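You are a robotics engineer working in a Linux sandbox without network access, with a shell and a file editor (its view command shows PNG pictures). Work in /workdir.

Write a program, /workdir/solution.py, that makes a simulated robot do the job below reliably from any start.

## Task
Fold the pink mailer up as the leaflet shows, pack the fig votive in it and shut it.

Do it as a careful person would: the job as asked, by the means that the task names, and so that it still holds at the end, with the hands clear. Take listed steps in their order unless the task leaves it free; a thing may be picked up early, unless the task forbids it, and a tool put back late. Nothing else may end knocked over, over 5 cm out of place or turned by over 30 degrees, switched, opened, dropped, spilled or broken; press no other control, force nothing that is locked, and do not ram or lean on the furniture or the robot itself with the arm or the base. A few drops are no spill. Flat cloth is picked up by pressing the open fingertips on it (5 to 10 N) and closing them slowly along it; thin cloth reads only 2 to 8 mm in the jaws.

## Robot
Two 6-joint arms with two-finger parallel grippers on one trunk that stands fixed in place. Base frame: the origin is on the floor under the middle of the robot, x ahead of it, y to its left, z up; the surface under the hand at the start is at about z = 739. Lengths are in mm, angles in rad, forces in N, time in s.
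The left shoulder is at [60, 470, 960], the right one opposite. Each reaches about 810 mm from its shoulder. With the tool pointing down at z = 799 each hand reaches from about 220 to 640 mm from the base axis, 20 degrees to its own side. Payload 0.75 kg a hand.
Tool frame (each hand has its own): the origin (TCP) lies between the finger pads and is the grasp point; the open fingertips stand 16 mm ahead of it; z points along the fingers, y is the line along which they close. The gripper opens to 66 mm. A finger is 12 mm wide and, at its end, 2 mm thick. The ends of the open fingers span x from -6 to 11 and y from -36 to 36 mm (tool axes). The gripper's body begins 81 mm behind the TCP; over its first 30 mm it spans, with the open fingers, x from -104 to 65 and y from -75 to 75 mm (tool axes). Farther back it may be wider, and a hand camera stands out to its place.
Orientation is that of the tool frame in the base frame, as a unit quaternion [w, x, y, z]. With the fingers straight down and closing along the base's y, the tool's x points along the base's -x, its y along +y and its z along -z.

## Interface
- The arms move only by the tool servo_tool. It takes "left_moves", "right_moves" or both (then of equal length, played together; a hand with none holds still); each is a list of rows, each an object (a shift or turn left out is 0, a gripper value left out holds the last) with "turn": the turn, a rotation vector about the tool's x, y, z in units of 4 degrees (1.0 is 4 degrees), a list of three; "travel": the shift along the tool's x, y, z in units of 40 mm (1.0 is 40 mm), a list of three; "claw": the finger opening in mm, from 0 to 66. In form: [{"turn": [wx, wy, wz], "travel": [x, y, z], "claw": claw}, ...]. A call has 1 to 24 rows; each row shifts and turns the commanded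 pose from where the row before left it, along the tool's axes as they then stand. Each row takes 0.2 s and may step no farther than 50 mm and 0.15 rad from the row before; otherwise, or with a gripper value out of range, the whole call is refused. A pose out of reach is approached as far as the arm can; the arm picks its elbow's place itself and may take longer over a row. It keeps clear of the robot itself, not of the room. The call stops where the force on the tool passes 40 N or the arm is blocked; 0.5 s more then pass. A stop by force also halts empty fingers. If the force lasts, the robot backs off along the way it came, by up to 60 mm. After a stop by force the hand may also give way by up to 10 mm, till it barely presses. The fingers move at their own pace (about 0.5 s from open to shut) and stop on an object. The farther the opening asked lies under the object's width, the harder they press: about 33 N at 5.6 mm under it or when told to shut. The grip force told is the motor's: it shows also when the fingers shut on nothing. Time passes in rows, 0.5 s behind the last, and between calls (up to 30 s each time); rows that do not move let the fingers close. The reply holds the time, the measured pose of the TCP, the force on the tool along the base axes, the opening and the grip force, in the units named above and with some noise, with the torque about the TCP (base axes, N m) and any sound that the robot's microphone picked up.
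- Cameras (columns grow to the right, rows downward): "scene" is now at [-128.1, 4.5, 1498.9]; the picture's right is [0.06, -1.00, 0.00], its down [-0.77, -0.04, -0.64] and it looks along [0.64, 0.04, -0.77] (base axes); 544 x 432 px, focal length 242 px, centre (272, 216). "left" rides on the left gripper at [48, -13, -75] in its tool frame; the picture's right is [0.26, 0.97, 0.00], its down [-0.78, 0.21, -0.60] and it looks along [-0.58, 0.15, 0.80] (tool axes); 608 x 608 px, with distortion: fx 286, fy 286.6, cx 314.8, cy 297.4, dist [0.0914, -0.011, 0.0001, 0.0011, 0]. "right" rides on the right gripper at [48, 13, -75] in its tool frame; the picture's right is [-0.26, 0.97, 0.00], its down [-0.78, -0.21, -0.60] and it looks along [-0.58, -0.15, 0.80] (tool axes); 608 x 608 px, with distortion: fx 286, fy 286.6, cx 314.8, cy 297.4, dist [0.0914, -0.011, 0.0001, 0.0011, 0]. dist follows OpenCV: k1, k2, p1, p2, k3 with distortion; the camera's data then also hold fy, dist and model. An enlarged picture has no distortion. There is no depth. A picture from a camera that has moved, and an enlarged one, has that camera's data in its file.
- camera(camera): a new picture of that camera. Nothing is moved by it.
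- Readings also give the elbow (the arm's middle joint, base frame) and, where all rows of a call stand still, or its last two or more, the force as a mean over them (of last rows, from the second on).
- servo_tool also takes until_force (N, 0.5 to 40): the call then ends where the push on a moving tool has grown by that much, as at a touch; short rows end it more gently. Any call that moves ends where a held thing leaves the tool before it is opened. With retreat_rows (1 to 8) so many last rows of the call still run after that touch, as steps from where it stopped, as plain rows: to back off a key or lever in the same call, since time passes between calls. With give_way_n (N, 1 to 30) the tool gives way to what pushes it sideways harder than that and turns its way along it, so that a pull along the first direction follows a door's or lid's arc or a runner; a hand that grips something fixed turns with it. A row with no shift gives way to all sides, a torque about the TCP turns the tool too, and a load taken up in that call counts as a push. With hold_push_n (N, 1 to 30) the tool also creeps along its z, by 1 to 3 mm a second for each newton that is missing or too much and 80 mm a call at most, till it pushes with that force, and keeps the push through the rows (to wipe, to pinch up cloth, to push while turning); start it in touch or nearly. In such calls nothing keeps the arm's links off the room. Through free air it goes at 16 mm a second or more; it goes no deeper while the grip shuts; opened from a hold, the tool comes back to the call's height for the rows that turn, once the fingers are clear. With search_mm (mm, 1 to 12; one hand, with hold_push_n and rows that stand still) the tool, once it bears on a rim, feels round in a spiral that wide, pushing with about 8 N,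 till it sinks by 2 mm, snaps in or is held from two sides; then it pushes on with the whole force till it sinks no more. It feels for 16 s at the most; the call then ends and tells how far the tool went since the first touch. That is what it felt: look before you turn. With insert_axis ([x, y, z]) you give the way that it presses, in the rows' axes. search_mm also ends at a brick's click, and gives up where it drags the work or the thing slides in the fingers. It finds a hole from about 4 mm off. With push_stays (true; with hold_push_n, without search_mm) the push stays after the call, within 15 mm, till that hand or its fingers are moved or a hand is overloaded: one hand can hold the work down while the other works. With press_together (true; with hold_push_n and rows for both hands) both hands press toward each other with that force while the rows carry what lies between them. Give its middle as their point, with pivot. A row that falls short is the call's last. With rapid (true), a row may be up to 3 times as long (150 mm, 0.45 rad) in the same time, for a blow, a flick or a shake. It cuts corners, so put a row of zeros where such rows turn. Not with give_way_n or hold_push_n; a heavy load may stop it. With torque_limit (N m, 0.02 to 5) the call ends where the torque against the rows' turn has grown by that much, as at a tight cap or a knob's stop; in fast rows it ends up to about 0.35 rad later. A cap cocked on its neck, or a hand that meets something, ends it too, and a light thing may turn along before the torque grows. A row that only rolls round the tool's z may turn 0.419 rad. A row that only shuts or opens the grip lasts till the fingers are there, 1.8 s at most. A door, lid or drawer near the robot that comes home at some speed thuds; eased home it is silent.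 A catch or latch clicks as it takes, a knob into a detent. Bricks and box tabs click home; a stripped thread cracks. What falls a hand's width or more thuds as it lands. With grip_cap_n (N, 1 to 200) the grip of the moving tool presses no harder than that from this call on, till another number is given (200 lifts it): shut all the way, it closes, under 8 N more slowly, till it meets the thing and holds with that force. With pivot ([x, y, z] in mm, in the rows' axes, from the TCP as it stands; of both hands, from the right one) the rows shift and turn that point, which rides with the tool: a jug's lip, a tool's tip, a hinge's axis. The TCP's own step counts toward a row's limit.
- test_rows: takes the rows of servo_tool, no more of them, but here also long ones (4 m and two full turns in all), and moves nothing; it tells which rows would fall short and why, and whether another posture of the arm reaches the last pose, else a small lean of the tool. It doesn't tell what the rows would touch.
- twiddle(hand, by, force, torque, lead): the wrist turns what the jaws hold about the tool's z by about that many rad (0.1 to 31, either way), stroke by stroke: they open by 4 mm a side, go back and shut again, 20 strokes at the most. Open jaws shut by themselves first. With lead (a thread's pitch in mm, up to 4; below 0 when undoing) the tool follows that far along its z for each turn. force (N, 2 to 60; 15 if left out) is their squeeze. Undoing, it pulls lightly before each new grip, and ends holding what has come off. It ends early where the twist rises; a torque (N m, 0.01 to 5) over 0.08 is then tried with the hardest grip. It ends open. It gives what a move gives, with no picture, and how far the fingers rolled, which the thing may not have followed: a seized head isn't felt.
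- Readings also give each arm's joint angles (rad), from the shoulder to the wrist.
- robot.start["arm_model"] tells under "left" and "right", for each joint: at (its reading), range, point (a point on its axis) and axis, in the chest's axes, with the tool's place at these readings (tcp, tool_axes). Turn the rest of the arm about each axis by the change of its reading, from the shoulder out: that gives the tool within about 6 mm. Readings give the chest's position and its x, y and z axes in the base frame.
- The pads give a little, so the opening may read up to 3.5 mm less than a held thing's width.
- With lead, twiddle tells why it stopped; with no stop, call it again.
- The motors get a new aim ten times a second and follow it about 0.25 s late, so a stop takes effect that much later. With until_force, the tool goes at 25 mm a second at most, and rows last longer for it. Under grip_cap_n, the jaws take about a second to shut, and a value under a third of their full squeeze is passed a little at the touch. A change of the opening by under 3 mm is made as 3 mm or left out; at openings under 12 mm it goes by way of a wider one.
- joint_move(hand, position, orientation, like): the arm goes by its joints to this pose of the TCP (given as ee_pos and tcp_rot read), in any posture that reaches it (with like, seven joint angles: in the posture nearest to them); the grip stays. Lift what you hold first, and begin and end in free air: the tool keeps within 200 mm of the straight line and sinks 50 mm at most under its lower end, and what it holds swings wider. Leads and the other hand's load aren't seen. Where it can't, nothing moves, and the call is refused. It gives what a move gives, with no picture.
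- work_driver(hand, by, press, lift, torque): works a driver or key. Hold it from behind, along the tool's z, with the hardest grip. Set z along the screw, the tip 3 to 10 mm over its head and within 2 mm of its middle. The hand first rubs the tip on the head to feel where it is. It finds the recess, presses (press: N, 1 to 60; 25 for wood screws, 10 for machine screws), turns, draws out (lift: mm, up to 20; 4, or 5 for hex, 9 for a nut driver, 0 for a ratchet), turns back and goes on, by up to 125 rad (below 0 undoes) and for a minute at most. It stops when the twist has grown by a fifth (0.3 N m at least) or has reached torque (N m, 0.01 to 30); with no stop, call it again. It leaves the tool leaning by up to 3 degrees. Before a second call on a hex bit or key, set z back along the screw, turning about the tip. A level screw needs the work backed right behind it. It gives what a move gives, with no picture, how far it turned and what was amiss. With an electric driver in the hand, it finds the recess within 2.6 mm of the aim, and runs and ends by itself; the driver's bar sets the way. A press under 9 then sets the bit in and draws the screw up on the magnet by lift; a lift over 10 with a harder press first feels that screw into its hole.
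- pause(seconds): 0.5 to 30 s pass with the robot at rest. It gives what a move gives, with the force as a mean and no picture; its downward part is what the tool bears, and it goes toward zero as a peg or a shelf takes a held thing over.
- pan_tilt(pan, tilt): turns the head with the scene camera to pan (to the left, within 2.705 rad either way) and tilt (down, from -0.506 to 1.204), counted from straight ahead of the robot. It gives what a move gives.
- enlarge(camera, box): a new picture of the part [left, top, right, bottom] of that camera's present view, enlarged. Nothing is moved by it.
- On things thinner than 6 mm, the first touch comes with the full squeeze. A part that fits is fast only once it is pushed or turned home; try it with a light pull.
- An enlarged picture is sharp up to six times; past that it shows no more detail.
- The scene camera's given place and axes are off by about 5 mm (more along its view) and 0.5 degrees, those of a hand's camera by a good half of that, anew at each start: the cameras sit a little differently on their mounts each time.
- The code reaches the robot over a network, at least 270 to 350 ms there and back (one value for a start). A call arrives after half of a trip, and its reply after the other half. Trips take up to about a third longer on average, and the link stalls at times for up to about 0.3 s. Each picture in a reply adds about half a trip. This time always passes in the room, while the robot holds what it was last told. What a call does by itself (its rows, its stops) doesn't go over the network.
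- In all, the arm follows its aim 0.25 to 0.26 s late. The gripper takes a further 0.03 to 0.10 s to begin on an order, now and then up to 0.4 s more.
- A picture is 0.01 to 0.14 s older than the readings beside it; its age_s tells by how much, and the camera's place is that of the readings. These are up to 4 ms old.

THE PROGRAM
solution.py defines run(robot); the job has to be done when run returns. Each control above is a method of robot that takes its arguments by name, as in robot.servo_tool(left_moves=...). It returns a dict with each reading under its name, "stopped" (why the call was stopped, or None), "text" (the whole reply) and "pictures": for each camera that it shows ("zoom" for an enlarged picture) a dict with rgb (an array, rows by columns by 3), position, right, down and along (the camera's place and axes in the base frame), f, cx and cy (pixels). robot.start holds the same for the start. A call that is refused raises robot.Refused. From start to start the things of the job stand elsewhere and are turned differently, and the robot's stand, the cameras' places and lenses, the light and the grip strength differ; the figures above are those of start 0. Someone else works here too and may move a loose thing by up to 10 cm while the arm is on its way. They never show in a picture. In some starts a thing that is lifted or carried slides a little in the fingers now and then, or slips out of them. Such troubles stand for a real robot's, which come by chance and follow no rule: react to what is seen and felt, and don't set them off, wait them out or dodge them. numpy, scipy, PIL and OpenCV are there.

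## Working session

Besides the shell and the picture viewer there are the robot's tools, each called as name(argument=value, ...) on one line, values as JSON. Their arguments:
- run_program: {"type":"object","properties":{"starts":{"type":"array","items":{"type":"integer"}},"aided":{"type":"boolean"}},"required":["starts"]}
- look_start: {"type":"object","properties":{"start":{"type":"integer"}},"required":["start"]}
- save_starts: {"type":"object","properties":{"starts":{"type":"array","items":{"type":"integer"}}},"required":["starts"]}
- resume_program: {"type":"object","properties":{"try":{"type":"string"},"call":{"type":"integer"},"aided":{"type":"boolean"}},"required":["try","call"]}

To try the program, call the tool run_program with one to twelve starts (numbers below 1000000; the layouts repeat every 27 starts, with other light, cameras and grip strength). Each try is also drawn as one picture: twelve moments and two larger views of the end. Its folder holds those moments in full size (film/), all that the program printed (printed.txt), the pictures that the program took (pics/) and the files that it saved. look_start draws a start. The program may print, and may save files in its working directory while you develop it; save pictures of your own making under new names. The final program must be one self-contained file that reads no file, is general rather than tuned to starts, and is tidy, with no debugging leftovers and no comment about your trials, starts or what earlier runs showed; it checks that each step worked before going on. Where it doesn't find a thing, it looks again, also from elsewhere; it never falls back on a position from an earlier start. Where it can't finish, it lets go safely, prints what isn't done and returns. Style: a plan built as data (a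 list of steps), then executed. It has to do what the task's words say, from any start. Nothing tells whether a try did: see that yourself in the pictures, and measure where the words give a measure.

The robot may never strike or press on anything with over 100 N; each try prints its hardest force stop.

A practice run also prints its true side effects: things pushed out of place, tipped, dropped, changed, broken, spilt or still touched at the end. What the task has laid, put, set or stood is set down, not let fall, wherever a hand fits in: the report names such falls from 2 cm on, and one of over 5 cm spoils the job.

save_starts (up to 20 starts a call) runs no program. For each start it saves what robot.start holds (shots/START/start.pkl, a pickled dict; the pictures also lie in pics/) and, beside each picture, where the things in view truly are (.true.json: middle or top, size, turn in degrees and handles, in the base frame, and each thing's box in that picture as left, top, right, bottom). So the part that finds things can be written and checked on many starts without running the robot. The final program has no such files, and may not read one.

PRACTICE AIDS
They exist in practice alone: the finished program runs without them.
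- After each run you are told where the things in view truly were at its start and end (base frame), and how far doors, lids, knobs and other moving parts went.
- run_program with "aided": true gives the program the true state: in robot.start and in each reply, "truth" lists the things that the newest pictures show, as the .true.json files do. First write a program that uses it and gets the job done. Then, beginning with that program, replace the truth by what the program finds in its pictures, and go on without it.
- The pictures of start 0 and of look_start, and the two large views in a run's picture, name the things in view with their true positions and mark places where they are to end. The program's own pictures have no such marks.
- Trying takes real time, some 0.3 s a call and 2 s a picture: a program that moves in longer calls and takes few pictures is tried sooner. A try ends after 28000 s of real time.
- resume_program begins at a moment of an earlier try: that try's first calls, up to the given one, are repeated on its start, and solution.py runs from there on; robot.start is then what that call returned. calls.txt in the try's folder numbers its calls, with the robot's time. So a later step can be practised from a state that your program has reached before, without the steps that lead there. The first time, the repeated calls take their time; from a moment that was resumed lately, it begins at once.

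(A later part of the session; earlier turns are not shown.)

```bash
cd /workdir; cat src/a_geometry.py src/b_arm.py
```

```text
"""Folds the pink mailer, packs the fig votive in it and shuts it.

The mailer's frame has its origin under the middle of its floor, u to the right, v toward the lid and z up.
Moves for one side are written for the right side and mirrored for the left.
Lengths are in mm, forces in N, couples in N m, and angles in degrees except for the arms' joints.
"""
import copy
import re
from collections import namedtuple
from contextlib import suppress
from functools import partial

import cv2
import numpy as np
from scipy.ndimage import map_coordinates
from scipy.spatial.transform import Rotation


class Failed(Exception):
    """A step could not be done."""


# ---------------------------------------------------------------- geometry

U, V, Z = np.eye(3)
NONE = np.zeros(3)
SIGN = {'left': -1, 'right': 1}
OTHER = {'left': 'right', 'right': 'left'}
inv, norm = np.linalg.inv, np.linalg.norm


def sin(degrees):
    return np.sin(np.radians(degrees))


def cos(degrees):
    return np.cos(np.radians(degrees))


def unit(vector):
    return np.asarray(vector, float) / norm(vector)


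def pose(position=NONE, axes=np.eye(3)):
    T = np.eye(4)
    T[:3, :3], T[:3, 3] = axes, position
    return T


def spun(vector):
    """The rotation matrix of a rotation vector (rad)."""
    return cv2.Rodrigues(np.array(vector, float))[0]


def spin_of(axes):
    """The rotation vector (rad) of a rotation matrix."""
    return Rotation.from_matrix(axes).as_rotvec()


def turn(axis, degrees, point=NONE):
    """The motion that turns about an axis through a point."""
    R = spun(unit(axis) * np.radians(degrees))
    return pose(point - R @ point, R)


def moved(T, points):
    return np.asarray(points, float) @ T[:3, :3].T + T[:3, 3]


def between(A, B, part):
    return pose(A[:3, 3] + (B[:3, 3] - A[:3, 3]) * part, A[:3, :3] @ spun(spin_of(A[:3, :3].T @ B[:3, :3]) * part))


def apart(A, B):
    """The distance (mm) and the angle (rad) between two poses."""
    return norm(A[:3, 3] - B[:3, 3]), norm(spin_of(A[:3, :3].T @ B[:3, :3]))


def hand_at(position, along, camera, point=NONE):
    """The pose with the fingers pointing `along`, the camera on the side `camera`, and `point` of the tip at `position`."""
    z = unit(along)
    y = unit(np.cross(z, camera))
    R = np.column_stack([np.cross(y, z), y, z])
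    return pose(position - R @ point, R)


def span(first, last, step):
    """Evenly spaced values from first to last, both included, no farther apart than step."""
    return np.linspace(first, last, int(np.ceil(abs(last - first) / step)) + 1)


# ---------------------------------------------------------------- the mailer

CARD = 3.0
WALL_V, WALL_RISE, LID_V, TUCK_V = 56.5, 58.2, 115.7, 225.4
EAR_U, WING_U, OUTER_U, TOP_U, INNER_U, END_U = 84.9, 77.1, 88.3, 147.4, 154.1, 212.0
Panel = namedtuple('Panel', 'parent point axis outline')


def die_cut():
    """The panels of the flat blank, parents first: the crease that joins each to its parent, and its outline."""
    def whole(half):
        return half + [(-u, v) for u, v in half[::-1]]

    def panel(parent, u, v, axis, outline):
        points = np.array([(*corner, CARD / 2) for corner in outline])
        counterclockwise = np.cross(points, np.roll(points, -1, axis=0))[:, 2].sum() > 0
        return Panel(parent, np.array([u, v, CARD / 2]), axis, points if counterclockwise else points[::-1])

    rim = WALL_V + WALL_RISE
    ear = [(EAR_U, 59.5), (133.5, 59.5), (137, 63), (137, 98), (112, 112.5), (EAR_U, 114)]
    wing = [(WING_U, 118), (90, 119), (103, 128), (127, 163), (127, 201), (WING_U, 218)]
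    panels = {
        'floor': panel(None, 0, 0, U, whole([(OUTER_U, -WALL_V), (OUTER_U, WALL_V)])),
        'front wall': panel('floor', 0, -WALL_V, -U, whole([(EAR_U, -rim), (EAR_U, -WALL_V)])),
        'back wall': panel('floor', 0, WALL_V, U, whole([(EAR_U, WALL_V), (EAR_U, LID_V)])),
        'lid': panel('back wall', 0, LID_V, U, whole([(WING_U, LID_V), (WING_U, TUCK_V)])),
        'tuck flap': panel('lid', 0, TUCK_V, U, whole([(73, TUCK_V), (73, 258), (70, 268), (62, 276), (52, 278)])),
    }
    for side, s in SIGN.items():
        for name, parent, u, outline in [
                ('front ear', 'front wall', EAR_U, [(u, -v) for u, v in ear]),
                ('back ear', 'back wall', EAR_U, ear),
                ('lid wing', 'lid', WING_U, wing),
                ('outer wall', 'floor', OUTER_U, [(OUTER_U, -58), (TOP_U, -58), (TOP_U, 58), (OUTER_U, 58)]),
                ('wall top', f'{side} outer wall', TOP_U, [(TOP_U, -54), (INNER_U, -54), (INNER_U, 54), (TOP_U, 54)]),
                ('inner wall', f'{side} wall top', INNER_U, [(INNER_U, -54), (END_U, -51), (END_U, 51), (INNER_U, 54)])]:
            panels[f'{side} {name}'] = panel(parent, s * u, 0, -s * V, [(s * a, b) for a, b in outline])
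    return panels


PANELS = die_cut()


def folded(angles):
    """Where each panel is, as a motion from its place in the flat blank."""
    places = {}
    for name, panel in PANELS.items():
        places[name] = places.get(panel.parent, np.eye(4)) @ turn(panel.axis, angles.get(name, 0), panel.point)
    return places


# ---------------------------------------------------------------- the arms

JOINTS = [0, 1, 3, 4, 5, 6]
STIFFNESS = np.array([43, 265, 227, 78, 37, 10.4])      # N m/rad
TIP = pose([3.7, 0, 16])                                # between the fingertips, in the tool's frame
STIR = np.array([1, 1, 1, 2, 2, 3]) * 1e-3              # the least step that is asked of a joint
# The robot keeps these balls round the hand (middle and radius) away from the trunk's upper front edge (x, z).
HULL = np.array([[0, 35, 10, 66], [0, -35, 10, 66], [6, 39, -41, 83], [6, -39, -41, 83], [9, -34, -93, 103]])
TRUNK_EDGE = np.array([121, 801])
# Where the tip is to be, the opening, and the force (at a point in the tip's frame) and couple that it is to exert.
Aim = namedtuple('Aim', 'pose claw force point couple', defaults=(None, NONE, NONE, NONE))


def tool_pose(reply, hand):
    w, x, y, z = reply[f'{hand}_tcp_rot']
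    return pose(reply[f'{hand}_ee_pos'], Rotation.from_quat([x, y, z, w]).as_matrix())


def camera_pose(picture):
    axes = np.column_stack([picture[axis] for axis in ('right', 'down', 'along')])
    return pose(picture['position'], spun(spin_of(axes)))


class Linkage:
    """The kinematics of one arm, from the robot's own arm model."""

    def __init__(self, start, hand):
        model = start['arm_model'][hand]
        chest = pose(start['chest position'], spun(spin_of(np.transpose(start['chest axes']))))
        self.at, self.range = np.array(model['at'])[JOINTS], np.array(model['range'])[JOINTS]
        self.axes = np.array([unit(chest[:3, :3] @ axis) for axis in np.array(model['axis'])[JOINTS]])
        self.points = moved(chest, np.array(model['point'])[JOINTS])
        self.tool = chest @ pose(model['tcp'], spun(spin_of(np.transpose(model['tool_axes']))))

    def chain(self, q):
        """The tool's pose, and each joint's axis and a point on it."""
        R, shift, axes, points = np.eye(3), NONE, [], []
        for angle, axis, point in zip(q - self.at, self.axes, self.points):
            axes.append(R @ axis)
            points.append(R @ point + shift)
            R = R @ spun(axis * angle)
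            shift = points[-1] - R @ point
        return pose(shift, R) @ self.tool, np.array(axes), np.array(points)

    def forward(self, q):
        return self.chain(q)[0]

    def inverse(self, T, q):
        """The joint angles near q that reach T, and what is left of the error."""
        for _ in range(40):
            tool, axes, points = self.chain(q)
            error = np.r_[T[:3, 3] - tool[:3, 3], 200 * spin_of(T[:3, :3] @ tool[:3, :3].T)]
            if norm(error) < 0.02:
                break
            J = np.hstack([np.cross(axes, tool[:3, 3] - points), 200 * axes]).T
            step = np.linalg.solve(J.T @ J + 25 * np.eye(6), J.T @ error)
            q = np.clip(q + step * min(1, 0.4 / abs(step).max()), *self.range.T)
        return q, norm(error)

    def weight(self, q):
        """The torque of gravity on each joint, from rough masses of the links."""
        tool, axes, points = self.chain(q)
        middles = np.vstack([(points[1:5] + points[2:6]) / 2, moved(tool, [-20, 0, -100])])
        loads = np.outer([0.8, 0.8, 0.4, 0.12, 0.6], -0.00981 * Z)
        return np.array([np.cross(middles - points[j], loads)[max(j - 1, 0):].sum(0) @ axes[j] for j in range(6)])


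class Arm:
    """One arm: where its tip truly is, and the command that brings its soft, rubbing joints to an aim."""

    def __init__(self, start, hand):
        self.hand, self.links = hand, Linkage(start, hand)
        self.offsets, self.stand = np.zeros(6), np.eye(4)
        self.mount = self.told_mount = inv(tool_pose(start, hand)) @ camera_pose(start['pictures'][hand])
        self.read(start)
        self.command = tool_pose(start, hand)
        self.slacken()
        self.first_weight = self.links.weight(self.q)
        # Each joint rests off its command by a constant, a share of its load and a lag behind its last motion.
        self.lag = np.array([[0, 0, 2.5], [0, 3, 21], [0, 0, 8], [0, 0, 3.5], [0, 0, 4], [0, 0, 4]]) * 1e-3
        doubt = np.array([[3, 0, 1], [8, 1, 3], [8, 1, 3], [5, 0, 1.5], [5, 3, 1.5], [5, 0, 1.5]]) * 1e-3
        self.lag_doubt = np.array([np.diag(row ** 2) for row in doubt])

    def slacken(self):
        """Aims at where the arm is."""
        self.wanted, self.asked, self.heading = self.q.copy(), self.q.copy(), np.zeros(6)
        self.aim = Aim(self.tip(), float(np.clip(self.gap, 0, 66)))

    def read(self, reply):
        """Takes the readings; the tool's pose is finer than the joint angles, so it refines them."""
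        q = np.array(reply[f'{self.hand}_joint angles'])[JOINTS]
        tool, axes, points = self.links.chain(q)
        told = tool_pose(reply, self.hand)
        J = np.hstack([np.cross(axes, tool[:3, 3] - points) / 0.2, axes / 0.0012]).T
        error = np.r_[(told - tool)[:3, 3] / 0.2, spin_of(told[:3, :3] @ tool[:3, :3].T) / 0.0012]
        self.q = q + np.linalg.solve(J.T @ J + np.eye(6) / 0.001 ** 2, J.T @ error)
        self.force = np.array(reply[f'{self.hand}_wrist_force'])
        self.gap, self.grip = reply[f'{self.hand}_finger_gap'], reply[f'{self.hand}_grasp_force']

    def tip(self, q=None):
        return self.stand @ self.links.forward((self.q if q is None else q) + self.offsets) @ TIP

    def camera(self, q=None):
        return self.tip(q) @ inv(TIP) @ self.mount

    def joints_for(self, T, near):
        q, error = self.links.inverse(inv(self.stand) @ T @ inv(TIP), near + self.offsets)
        return q - self.offsets if error < 1.5 else None

    def trunk_gap(self, q):
        balls = moved(self.links.forward(q), HULL[:, :3] * [1, -SIGN[self.hand], 1])
        return (np.hypot(*np.maximum(balls[:, ::2] - TRUNK_EDGE, 0).T) - HULL[:, 3]).min()

    def route(self, poses):
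        """The best posture for following the poses: its margin to what hinders the arm, and its first joint angles."""
        best = -np.inf, None
        for pitch, roll in [(1.2, 0), (1.2, -2), (1.2, 2), (-0.9, 0), (-0.9, -2), (-0.9, 2)]:
            qs = [np.array([0.8, 0.4, 1.4, 0, pitch, roll])]
            for T in poses:
                qs.append(self.joints_for(T, qs[-1]))
                if qs[-1] is None:
                    break
            else:
                qs = np.array(qs[1:])
                room = np.minimum(qs - self.links.range[:, 0], self.links.range[:, 1] - qs) * [1, 2.5, 1, 1, 1, 1]
                margin = min(room.min(), abs(qs[:, 4]).min(), min(map(self.trunk_gap, qs)) / 50, 0.55)
                margin -= 0.02 * (abs(np.diff(qs, axis=0)).sum() + norm(qs[0] - self.q)) + 0.1 * max(abs(qs[:, 3]).max() - 1.6, 0)
                best = max(best, (margin, qs[0]), key=lambda entry: entry[0])
        return best

    def lag_terms(self, q, heading):
        return np.column_stack([np.ones(6), self.links.weight(q) - self.first_weight, -heading])

    def lead(self, q, heading):
        return q - (self.lag_terms(q, heading) * self.lag).sum(1)

    def learn(self, before):
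        """Refines the lag of the joints that have just moved in free air."""
        terms = self.lag_terms(self.q, self.heading)
        self.lag_doubt[:, 0, 0] += 0.0007 ** 2
        for j in np.flatnonzero(((self.q - before) * self.heading > 0.002) & (abs(self.q - self.wanted) < 0.03)):
            doubt, h = self.lag_doubt[j], terms[j]
            gain = doubt @ h / (h @ doubt @ h + 0.003 ** 2)
            self.lag[j] += gain * (self.q[j] - self.asked[j] - h @ self.lag[j])
            self.lag_doubt[j] = doubt - np.outer(gain, h @ doubt)

    def give(self, q, aim):
        """How far the joints give under the aim's load; a rising shoulder is not let to take a firm push away."""
        tool, axes, points = self.links.chain(q + self.offsets)
        levers = np.cross(axes, moved(tool @ TIP, aim.point) - points) / 1000
        give = (levers @ aim.force + axes @ aim.couple) / STIFFNESS
        if aim.force[2] < -10 and give[1] * self.heading[1] < 0:
            give[1] -= 0.8 * self.lag[1, 2] * self.heading[1]
        return give

    def order(self, aim, q=None):
        """The command (pose and opening) for an aim."""
        q = self.joints_for(aim.pose, self.wanted) if q is None else q
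        if q is None:
            raise Failed(f'the {self.hand} hand cannot reach its work')
        stirs = abs(q - self.wanted) > STIR
        self.heading[stirs], self.wanted[stirs] = np.sign(q - self.wanted)[stirs], q[stirs]
        self.asked[stirs] = self.lead(q, self.heading)[stirs]
        self.aim = aim
        return self.links.forward(self.asked + self.give(q, aim)), aim.claw

    def nudge(self):
        """Changes the command so as to make up for what the joints have fallen short."""
        short = self.wanted - self.q
        off = abs(short) > 1.5 * STIR
        onward = off & (np.sign(short) == self.heading)
        self.asked[onward] += 1.1 * short[onward]
        self.asked[off & ~onward] = self.lead(self.wanted, np.sign(short))[off & ~onward]
        self.heading[off] = np.sign(short[off])
        return self.order(self.aim, self.wanted.copy())

    def row(self, goal, claw):
        distance, angle = apart(self.command, goal)
        goal = between(self.command, goal, min(1, 49 / max(distance, 1e-9), 0.147 / max(angle, 1e-9)))
        step, self.command = inv(self.command) @ goal, goal
        return {'travel': (step[:3, 3] / 40).tolist(), 'turn': (np.degrees(spin_of(step[:3, :3])) / 4).tolist(),
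                'claw': float(claw)}


class Rig:
    """Both arms, moved together."""

    def __init__(self, robot):
        self.robot = robot
        self.arms = {hand: Arm(robot.start, hand) for hand in SIGN}
        self.clicks = 0

    def take(self, reply):
        for arm in self.arms.values():
            arm.read(reply)
        self.clicks += str(reply.get('heard')).count('click')
        return reply

    def wait(self, seconds):
        for part in np.diff(span(0, seconds, 30)):
            self.take(self.robot.pause(seconds=float(part)))

    def send(self, orders, **options):
        """Plays a list of commands for each hand. A card that shifts in the jaws stops a call, but not the move."""
        stops = 0
        while any(orders.values()):
            rows = {f'{hand}_moves': [self.arms[hand].row(*order) for order in orders[hand][:24]] for hand in orders}
            reply = self.take(self.robot.servo_tool(**rows, **options))
            done = 24
            short = [float(mm) + 100 * float(rad) for mm, rad in re.findall(r'by ([\d.]+) mm and ([\d.]+) rad', reply['text'])]
            if reply['stopped'] or 'out of reach' in reply['text'] and max(short, default=np.inf) > 8:
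                stops += 1
                for hand in orders:
                    self.arms[hand].command = tool_pose(reply, hand)
                if stops > 4 or 'left the tool' not in (reply['stopped'] or ''):
                    raise Failed(reply['stopped'] or 'a hand fell short of its aim')
                done = int(re.search(r'row (\d+)', reply['stopped'])[1]) - 1
            orders = {hand: rest[done:] for hand, rest in orders.items()}

    def move(self, ways, step=20, bend=6, rest=1, **options):
        """Takes each hand through its aims, in rows of at most `step` mm and `bend` degrees."""
        orders = {hand: [] for hand in ways}
        for aims in zip(*ways.values()):
            legs, rows = [], 1
            for hand, new in zip(ways, aims):
                old = self.arms[hand].aim
                distance, angle = apart(old.pose, new.pose)
                rows = max(rows, distance / step, np.degrees(angle) / bend, norm(new.force - old.force) / 3)
                legs.append((hand, old, new._replace(claw=old.claw) if new.claw is None else new))
            for part in span(0, 1, 1 / rows)[1:]:
                for hand, old, new in legs:
                    rest_of_aim = [a + (b - a) * part for a, b in zip(old[1:], new[1:])]
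                    orders[hand].append(self.arms[hand].order(Aim(between(old.pose, new.pose, part), *rest_of_aim)))
        self.send({hand: rows + rows[-1:] * rest for hand, rows in orders.items()}, **options)

    def glide(self, hand, aims, within=None, **pace):
        """Moves a hand in free air; with `within`, it is then brought that near its aim."""
        arm = self.arms[hand]
        before = arm.q.copy()
        self.move({hand: aims}, **pace)
        arm.learn(before)
        for _ in range(3 if within else 0):
            if not within < apart(arm.aim.pose, arm.tip())[0] < 12:
                break
            before = arm.q.copy()
            self.send({hand: [arm.nudge()] * 2})
            arm.learn(before)

    def swing(self, hand, aim, then=()):
        """Takes a hand by its joints to an aim, in a posture from which it can go on through the aims `then`.

        Tells whether the robot found a way there."""
        arm = self.arms[hand]
        q = arm.route([aim.pose] + [later.pose for later in then])[1]
        if q is None:
            return False
        if aim.claw is not None and abs(aim.claw - arm.aim.claw) > 1:
            arm.aim = arm.aim._replace(claw=aim.claw)
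            self.send({hand: [(arm.command, aim.claw)]})
        before, kept = arm.q.copy(), copy.deepcopy(vars(arm))
        arm.command, _ = arm.order(aim._replace(claw=arm.aim.claw), q)
        x, y, z, w = Rotation.from_matrix(arm.command[:3, :3]).as_quat().tolist()
        try:
            reply = self.take(self.robot.joint_move(hand=hand, position=arm.command[:3, 3].tolist(),
                                                    orientation=[w, x, y, z], like=np.insert(q, 2, 0).tolist()))
        except self.robot.Refused:
            vars(arm).update(kept)
            return False
        if reply['stopped']:
            arm.command = tool_pose(reply, hand)
            raise Failed(reply['stopped'])
        arm.learn(before)
        return True
```

```bash
cd /workdir; cat src/c_sight.py src/d_job.py
```

```text
# ---------------------------------------------------------------- seeing the mailer

Slab = namedtuple('Slab', 'normals levels pink points tangents')
# Points on the visible edges: their panels, their places and directions in the flat blank, and the side that is pink.
Edges = namedtuple('Edges', 'panels points tangents sides')


def slab(name):
    """A panel as a solid: its bounding planes, which of them are printed pink, and points along its edges."""
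    outline = PANELS[name].outline
    creases = [panel for other, panel in PANELS.items() if panel.parent and name in (other, panel.parent)]
    normals, levels, pink, points, tangents = [Z, -Z], [CARD, 0], [True, True], [], []
    for a, b in zip(outline, np.roll(outline, -1, axis=0)):
        along = unit(b - a)
        normals.append(np.cross(along, Z))
        levels.append(a @ normals[-1])
        pink.append(any(norm(np.cross([a - crease.point, b - crease.point], crease.axis)) < 0.1 for crease in creases))
        for distance in np.arange(2, norm(b - a) - 1.5, 4):
            points += [a + distance * along + face * CARD / 2 * Z for face in (-1, 1)]
            tangents += [along, along]
    return Slab(*map(np.array, (normals, levels, pink, points, tangents)))


SLABS = {name: slab(name) for name in PANELS}


def cast(places, eye, targets):
    """For the rays from the eye through the targets: the part of the way at which they meet the card, and if it is pink."""
    nearest, pink = np.full(len(targets), np.inf), np.zeros(len(targets), bool)
    for name, T in places.items():
        normals = SLABS[name].normals @ T[:3, :3].T
        pace = (targets - eye) @ normals.T + 1e-9
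        meets = (SLABS[name].levels + normals @ (T[:3, 3] - eye)) / pace
        entries = np.where(pace < 0, meets, 0)
        hit = entries.max(1) < np.minimum(np.where(pace > 0, meets, np.inf).min(1), nearest)
        nearest[hit], pink[hit] = entries[hit].max(1), SLABS[name].pink[entries[hit].argmax(1)]
    return nearest, pink


def adjust(misses, x, doubt, scale):
    """A step of least squares that heeds no misses far over `scale`; x is known to be near zero within `doubt`."""
    miss = misses(x)
    J = np.column_stack([(misses(x + 0.01 * change) - miss) / 0.01 for change in np.diag(doubt)])
    step = np.zeros(len(x))
    for wider in (4, 3, 2, 1.5, 1, 1, 1):
        weighted = J.T / (1 + ((miss + J @ step) / (wider * scale)) ** 2) / (2 * scale) ** 2
        step = np.linalg.solve(weighted @ J + np.eye(len(x)), -weighted @ miss - x / doubt)
    return x + step * doubt


def shifted(x):
    """The pose of a shift and a rotation vector in degrees."""
    return pose(x[:3], spun(np.radians(x[3:6])))


class View:
    """A picture without distortion, and the pose of its camera."""

    def __init__(self, picture, correction=np.eye(4)):
        self.camera = correction @ camera_pose(picture)
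        self.focal = np.array([picture['f'], picture.get('fy') or picture['f']])
        self.centre = np.array([picture['cx'], picture['cy']]) - 0.5
        rgb = np.float32(picture['rgb'])
        if picture.get('dist') is not None:
            rgb = cv2.undistort(rgb, np.vstack([np.c_[np.diag(self.focal), self.centre], Z]), np.array(picture['dist']))
        self.rgb = cv2.GaussianBlur(rgb, (0, 0), 0.7)
        red, green, blue = self.rgb.transpose(2, 0, 1)
        tint = 0.7 * red + 0.3 * blue - green
        card = (tint > 0.2 * green) & (green > 0.45 * red) & (red > 90)
        light, full = (np.percentile(green[card], 75), np.median(tint[card])) if card.sum() > 300 else (150, 55)
        self.pink = np.clip(tint / full, 0, 1.1)
        dark = np.uint8((green < 0.45 * light) & (self.pink < 0.4))
        self.hidden = np.float32(cv2.dilate(cv2.morphologyEx(dark, cv2.MORPH_OPEN, np.ones((6, 6))), np.ones((7, 7))))

    def pixels(self, points, camera=None):
        seen = moved(inv(self.camera if camera is None else camera), points)
        return self.centre + self.focal * seen[..., :2] / np.maximum(seen[..., 2:], 1)

    def on_level(self, pixels, z):
        """The points at height z that the pixels show."""
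        rays = np.insert((pixels - self.centre) / self.focal, 2, 1, axis=-1) @ self.camera[:3, :3].T
        return self.camera[:3, 3] + rays * (z - self.camera[2, 3]) / rays[..., 2:]

    def edges(self, box, angles, panels=PANELS):
        """The edges of these panels at which the picture ought to go from pink to another colour."""
        places, eye = {name: box @ T for name, T in folded(angles).items()}, self.camera[:3, 3]
        every = Edges(np.array([name for name in panels for _ in SLABS[name].points]),
                      *[np.vstack([SLABS[name][part] for name in panels]) for part in (3, 4)], None)
        points = located(every.panels, every.points, places)
        aside = np.cross(points - eye, located(every.panels, every.points + every.tangents, places) - points)
        aside *= (1.2 * norm(points - eye, axis=1) / self.focal[0] / norm(aside, axis=1))[:, None]
        free = (1 - cast(places, eye, points)[0]) * norm(points - eye, axis=1) < 1
        sides = 1 * cast(places, eye, points + aside)[1] - cast(places, eye, points - aside)[1]
        kept = free & (sides != 0)
        toward_pink = (self.pixels(points + aside) - self.pixels(points))[kept] * sides[kept, None]
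        return Edges(*[part[kept] for part in every[:3]], toward_pink / norm(toward_pink, axis=1)[:, None])

    def steps(self, pixels, sides, width=1.5):
        """How strongly the picture turns pink toward `sides` at the pixels; NaN where the robot hides them."""
        pink, plain = (sample(self.pink, pixels + way * width * sides) for way in (1, -1))
        return np.where(sample(self.hidden, pixels) < 0.5, pink - plain, np.nan)


def located(panels, points, places):
    """Where points of the flat blank's panels are."""
    result = np.empty_like(points)
    for name in set(panels):
        result[panels == name] = moved(places[name], points[panels == name])
    return result


def sample(image, pixels):
    return map_coordinates(image, [pixels[..., 1], pixels[..., 0]], order=1, cval=np.nan)


def edge_places(edges, box, angles):
    return moved(box, located(edges.panels, edges.points, folded(angles)))


def match(view, box, angles, window, panels=PANELS):
    """The edges that ought to show, the pixels within `window` at which they show best, and how strongly they do."""
    edges = view.edges(box, angles, panels)
    pixels, offsets = view.pixels(edge_places(edges, box, angles)), np.arange(-window, window + 0.1, 0.5)
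    steps = view.steps(pixels[:, None] + offsets[:, None] * edges.sides[:, None], edges.sides[:, None])
    merit = np.nan_to_num(steps) * (1 - 0.4 * (offsets / window) ** 2)
    best, rows = merit[:, 1:-1].argmax(1) + 1, np.arange(len(pixels))
    before, peak, after = (np.nan_to_num(steps[rows, best + k]) for k in (-1, 0, 1))
    offset = offsets[best] + np.clip(0.25 * (before - after) / np.minimum(before - 2 * peak + after, -1e-6), -0.5, 0.5)
    return edges, pixels + offset[:, None] * edges.sides, np.where(np.isnan(steps[:, len(offsets) // 2]), np.nan, peak)


def found_edges(view, box, angles, window):
    edges, pixels, steps = match(view, box, angles, window)
    return Edges(*[part[steps > 0.25] for part in edges]), pixels[steps > 0.25]


def evidence(steps):
    """What edges tell for a pose: each counts for it where it shows and against it where it does not."""
    return np.nansum(np.clip(steps, 0, 0.5) - 0.2, axis=-1)


def search_place(view, box, angles, reach, twist):
    """The box's place on the table, within `reach` mm and `twist` degrees, at which most of its edges show."""
    scale = view.focal[0] / norm(box[:3, 3] - view.camera[:3, 3])
    pace = max(reach / 14, 2 / scale)
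    shifts = np.array([(x, y, 0) for x in span(-reach, reach, pace) for y in span(-reach, reach, pace)])
    blurred = copy.copy(view)
    blurred.pink, results = cv2.GaussianBlur(view.pink, (0, 0), 0.4 * pace * scale), []
    for yaw in span(-twist, twist, 0.4 * pace):
        turned = box @ turn(Z, yaw)
        edges = view.edges(turned, angles)
        edges = Edges(*[part[::len(edges.panels) // 250 + 1] for part in edges])
        pixels = view.pixels(edge_places(edges, turned, angles) + shifts[:, None])
        merits = np.nansum(np.clip(blurred.steps(pixels, edges.sides, 0.7 * pace * scale), -0.3, 0.6), axis=1)
        results.append((merits.max() / len(edges.panels), pose(shifts[merits.argmax()]) @ turned))
    return max(results, key=lambda result: result[0])[1]


def search_crease(view, box, angles, panel, choices):
    """The angle of a crease at which the edges of its panel, and of what hangs on that, show best."""
    hanging = [panel]
    for name in PANELS:
        hanging += [name] * (PANELS[name].parent in hanging)
    return max(choices, key=lambda angle: evidence(match(view, box, {**angles, panel: angle}, 2.5, hanging)[2]))


def fit_mailer(view, box, angles, doubt, loose, windows=(8, 5, 3, 2)):
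    """The pose and the angles that fit the edges best; `doubt` and `loose` tell how far off they may be."""
    def state(x):
        return box @ shifted(x), {**angles, **{name: angles[name] + change for name, change in zip(loose, x[6:])}}

    x = np.zeros(6 + len(loose))
    for window in windows:
        edges, pixels = found_edges(view, *state(x), window)
        x = adjust(lambda x: ((view.pixels(edge_places(edges, *state(x))) - pixels) * edges.sides).sum(1),
                   x, np.r_[doubt, list(loose.values())], 0.3 + window / 8)
    return state(x)


def share_seen(view, box, angles, panels=PANELS):
    """How many of the panels' edge points lie in sight, and the share of them that show."""
    steps = match(view, box, angles, 2, panels)[2]
    count = np.isfinite(steps).sum()
    return count, (steps > 0.25).sum() / max(count, 1)
# ---------------------------------------------------------------- the job

TABLE = 741                                             # roughly; the pictures settle it
PARKED = hand_at([340, -380, 1020], [0.1, 0.1, -1], [-0.5, -0.8, 0])
RESTING = [8, 8, 0.1, 0.05, 0.05, 3]                    # how far off the pose of a mailer on the table may be
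# A way to hold the mailer while it is worked on: how the hand takes hold, which hand, and how it lets go.
Hold = namedtuple('Hold', 'take hand leave')


class Moved(Failed):
    """A thing is no longer where the hand was sent to."""


class Hand:
    """One hand, told in a frame of the work and as if for its right side."""

    def __init__(self, job, name, frame, side=None):
        self.job, self.rig, self.name, self.arm = job, job.rig, name, job.rig.arms[name]
        self.side = SIGN[side or name]
        self.frame = frame @ np.diag([self.side, 1, 1, 1])
        self.mirror = np.diag([1, self.side, 1, 1])

    def placed(self, aims):
        R = self.frame[:3, :3]
        return [Aim(self.frame @ aim.pose @ self.mirror, aim.claw, R @ aim.force, self.mirror[:3, :3] @ aim.point,
                    self.side * R @ aim.couple) for aim in aims]

    def tip(self):
        return inv(self.frame) @ self.arm.tip() @ self.mirror

    def aimed(self):
        return inv(self.frame) @ self.arm.aim.pose @ self.mirror

    def move(self, *aims, **pace):
        self.rig.move({self.name: self.placed(aims)}, **pace)

    def glide(self, *aims, **pace):
        self.rig.glide(self.name, self.placed(aims), **pace)

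    def swing(self, aim, *then):
        return self.rig.swing(self.name, *self.placed([aim]), self.placed(then))

    def jaws(self, claw, rows=3, **options):
        self.rig.send({self.name: [self.arm.order(self.arm.aim._replace(claw=claw))] * rows}, **options)

    def pinch(self, layers=1, **options):
        self.jaws(0, **{'grip_cap_n': 200, **options})
        self.confirm_pinch(layers)

    def confirm_pinch(self, layers=1):
        if self.arm.gap > layers * CARD + 2:
            self.jaws(0, rows=5)
        if not 0.8 < self.arm.gap < layers * CARD + 2:
            raise Failed(f'the {self.name} hand does not hold the card')

    def margin(self, poses):
        return self.arm.route([self.frame @ T @ self.mirror for T in poses])[0]

    def easiest(self, choices, poses_of):
        """The choice whose poses the arm follows with the most margin."""
        return max(choices, key=lambda choice: self.margin(poses_of(choice)))

    def approach(self, T, claw, back, then=()):
        """Brings the hand to `back` mm short of a pose, in a posture from which it can go on through `then`."""
        if not any(self.swing(Aim(backed(T, back + more), claw), Aim(T), *map(Aim, then)) for more in (0, 40, 90)):
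            raise Failed(f'the {self.name} hand finds no way to its work')

    def reach(self, T, claw, back=80, then=(), within=1.5):
        """Brings the hand to a pose at the mailer, the last part along its fingers, once the mailer is seen to be still there."""
        self.approach(T, claw, back, then)
        self.glide(Aim(backed(T, min(back, 30))))
        self.job.confirm_place()
        self.glide(Aim(T), step=12, within=within)

    def leave(self, back=80):
        self.glide(Aim(backed(self.aimed(), back)))

    def release(self):
        self.move(Aim(self.aimed(), 26), rest=2)
        self.leave(70)


def backed(T, distance):
    return T @ pose(-distance * Z)


def together(*ways, **pace):
    """Moves two hands at once; each way is a hand and its aims."""
    ways[0][0].rig.move({hand.name: hand.placed(aims) for hand, aims in ways}, **pace)


def crease_moment(degrees, length=170):
    """The moment (N m) that it takes to bend a fresh crease of this length so far."""
    return np.sign(degrees) * 0.12 * np.radians(min(1.4 * abs(degrees), 0.42 * abs(degrees) + 22)) * length / 170


def level(box, z):
    return pose([*box[:2, 3], z], spun(Z * np.arctan2(box[1, 0], box[0, 0])))


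class Job:
    """What is known of the work: the mailer's frame and the angles of its creases, and which hand holds it how."""

    def __init__(self, robot):
        self.rig = Rig(robot)
        self.box = self.first_place = self.work_place = None
        self.angles, self.fixed = dict.fromkeys(PANELS, 0.0), set()
        self.hold, self.grip = None, None
        self.overview, self.correction = None, np.eye(4)

    def hand(self, name, side=None):
        return Hand(self, name, self.box, side)

    def place(self, panel, **changed):
        return folded({**self.angles, **{name.replace('_', ' '): angle for name, angle in changed.items()}})[panel]

    def outlines(self):
        """Points along the edges of all panels as they stand."""
        return np.vstack([moved(T, SLABS[name].points[::7]) for name, T in folded(self.angles).items()])

    def place_ahead(self, x, yaw, axis, offset, lowest=0):
        """A place for the mailer at this x and yaw that lies by `offset` along an axis of the blank from where that lay."""
        y = min(range(lowest, 120), key=lambda y: abs(moved(inv(self.first_place), [x, y, 0]) @ axis - offset))
        return pose([x, y, self.box[2, 3]], spun(Z * np.radians(yaw)))

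    def park(self, name):
        mirror = np.diag([1, SIGN[name], 1, 1])
        arm, T = self.rig.arms[name], mirror @ PARKED @ mirror
        if apart(arm.tip(), T)[0] > 40 and not any(self.rig.swing(name, Aim(pose(up * Z) @ T)) for up in (0, 50)):
            raise Failed(f'the {name} hand finds no way aside')

    def take_hold(self, hold):
        """Has the mailer held as told, or not at all."""
        if hold != self.hold:
            hold.take(self, hold.hand) if hold else self.let_go()
            self.hold = hold

    def let_go(self):
        if self.hold:
            hold, self.hold = self.hold, None
            hold.leave(self.hand(hold.hand))
            self.park(hold.hand)
            self.look()

    def withdraw(self, name):
        """Opens a hand where it has got to, draws it away along its fingers and parks it."""
        hand = Hand(self, name, np.eye(4), 'right')
        hand.arm.slacken()
        if hand.tip()[2, 3] < TABLE + 240:
            hand.jaws(min(max(hand.arm.gap + 12, 26), 66), grip_cap_n=200)
            hand.leave(70)
        self.park(name)

    def back_off(self):
        """Takes both hands off the work, the one that holds it last."""
        hold, self.hold = self.hold, None
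        for name in sorted(SIGN, key=lambda name: bool(hold) and name == hold.hand):
            if hold and name == hold.hand:
                self.rig.arms[name].slacken()
                hold.leave(self.hand(name))
                self.park(name)
            self.withdraw(name)

    def turn_head(self, pan, tilt):
        self.rig.take(self.rig.robot.pan_tilt(pan=pan, tilt=tilt))
        self.overview = View(self.rig.robot.camera(camera='scene')['pictures']['scene'], self.correction)

    def close_up(self, points, margin):
        """An enlarged picture from the head that shows the points with so many mm round them."""
        pixels, size = self.overview.pixels(points), np.array(self.overview.pink.shape[1::-1])
        margin *= self.overview.focal[0] / norm(np.mean(points, axis=0) - self.overview.camera[:3, 3])
        half = size * np.clip(((np.ptp(pixels, axis=0) / 2 + margin) / size).max(), 1 / 12, 1 / 2)
        middle = np.clip((pixels.min(0) + pixels.max(0)) / 2, half, size - half)
        box = np.round([*middle - half, *middle + half]).astype(int).tolist()
        return View(self.rig.robot.enlarge(camera='scene', box=box)['pictures']['zoom'], self.correction)

    def hand_view(self, name):
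        self.rig.wait(0.5)
        view = View(self.rig.robot.camera(camera=name)['pictures'][name])
        view.camera = self.rig.arms[name].camera()
        return view

    def measure(self, box, changed):
        """The mailer's pose near `box` and its angles in a new picture, or None if it does not show there."""
        view, angles = self.close_up(moved(box, self.outlines()), 30), dict(self.angles)
        for searching in (False, True):
            box = search_place(view, box, angles, 30, 10) if searching else box
            box = fit_mailer(view, box, angles, RESTING, self.slack(angles), (12, 8, 5))[0]
            for panel in changed:
                angles[panel] = search_crease(view, box, angles, panel, span(-40 * (panel == 'lid'), 130, 2.5))
            box, angles = fit_mailer(view, box, angles, RESTING, self.slack(angles), (6, 4, 3, 2))
            count, share = share_seen(view, box, angles)
            say(self, f'seen {count} {share:.2f}', seen=(box, angles))
            if count > 100 and share > 0.72:
                return level(box, self.box[2, 3]), angles

    def slack(self, angles):
        """By how many degrees each crease that is bent and free may have changed."""
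        return {name: 4 for name in PANELS if abs(angles[name]) > 8 and name not in self.fixed}

    def look(self, *changed):
        """Measures the mailer, and seeks the creases `changed` over their whole range; looks wider if it is gone."""
        found = self.measure(self.box, changed)
        for reach in (130, 220):
            if not found:
                view = self.close_up(moved(self.box, self.outlines()), reach)
                found = self.measure(search_place(view, self.box, self.angles, reach, 40), changed)
        if not found:
            raise Failed('the mailer is not to be seen as it ought to stand')
        self.box, self.angles = found

    def confirm_place(self):
        if not self.hold:
            found = self.measure(self.box, ())
            if not found or any(np.greater(apart(found[0], self.box), (5, 0.06))):
                raise Moved('the mailer has been moved')
```

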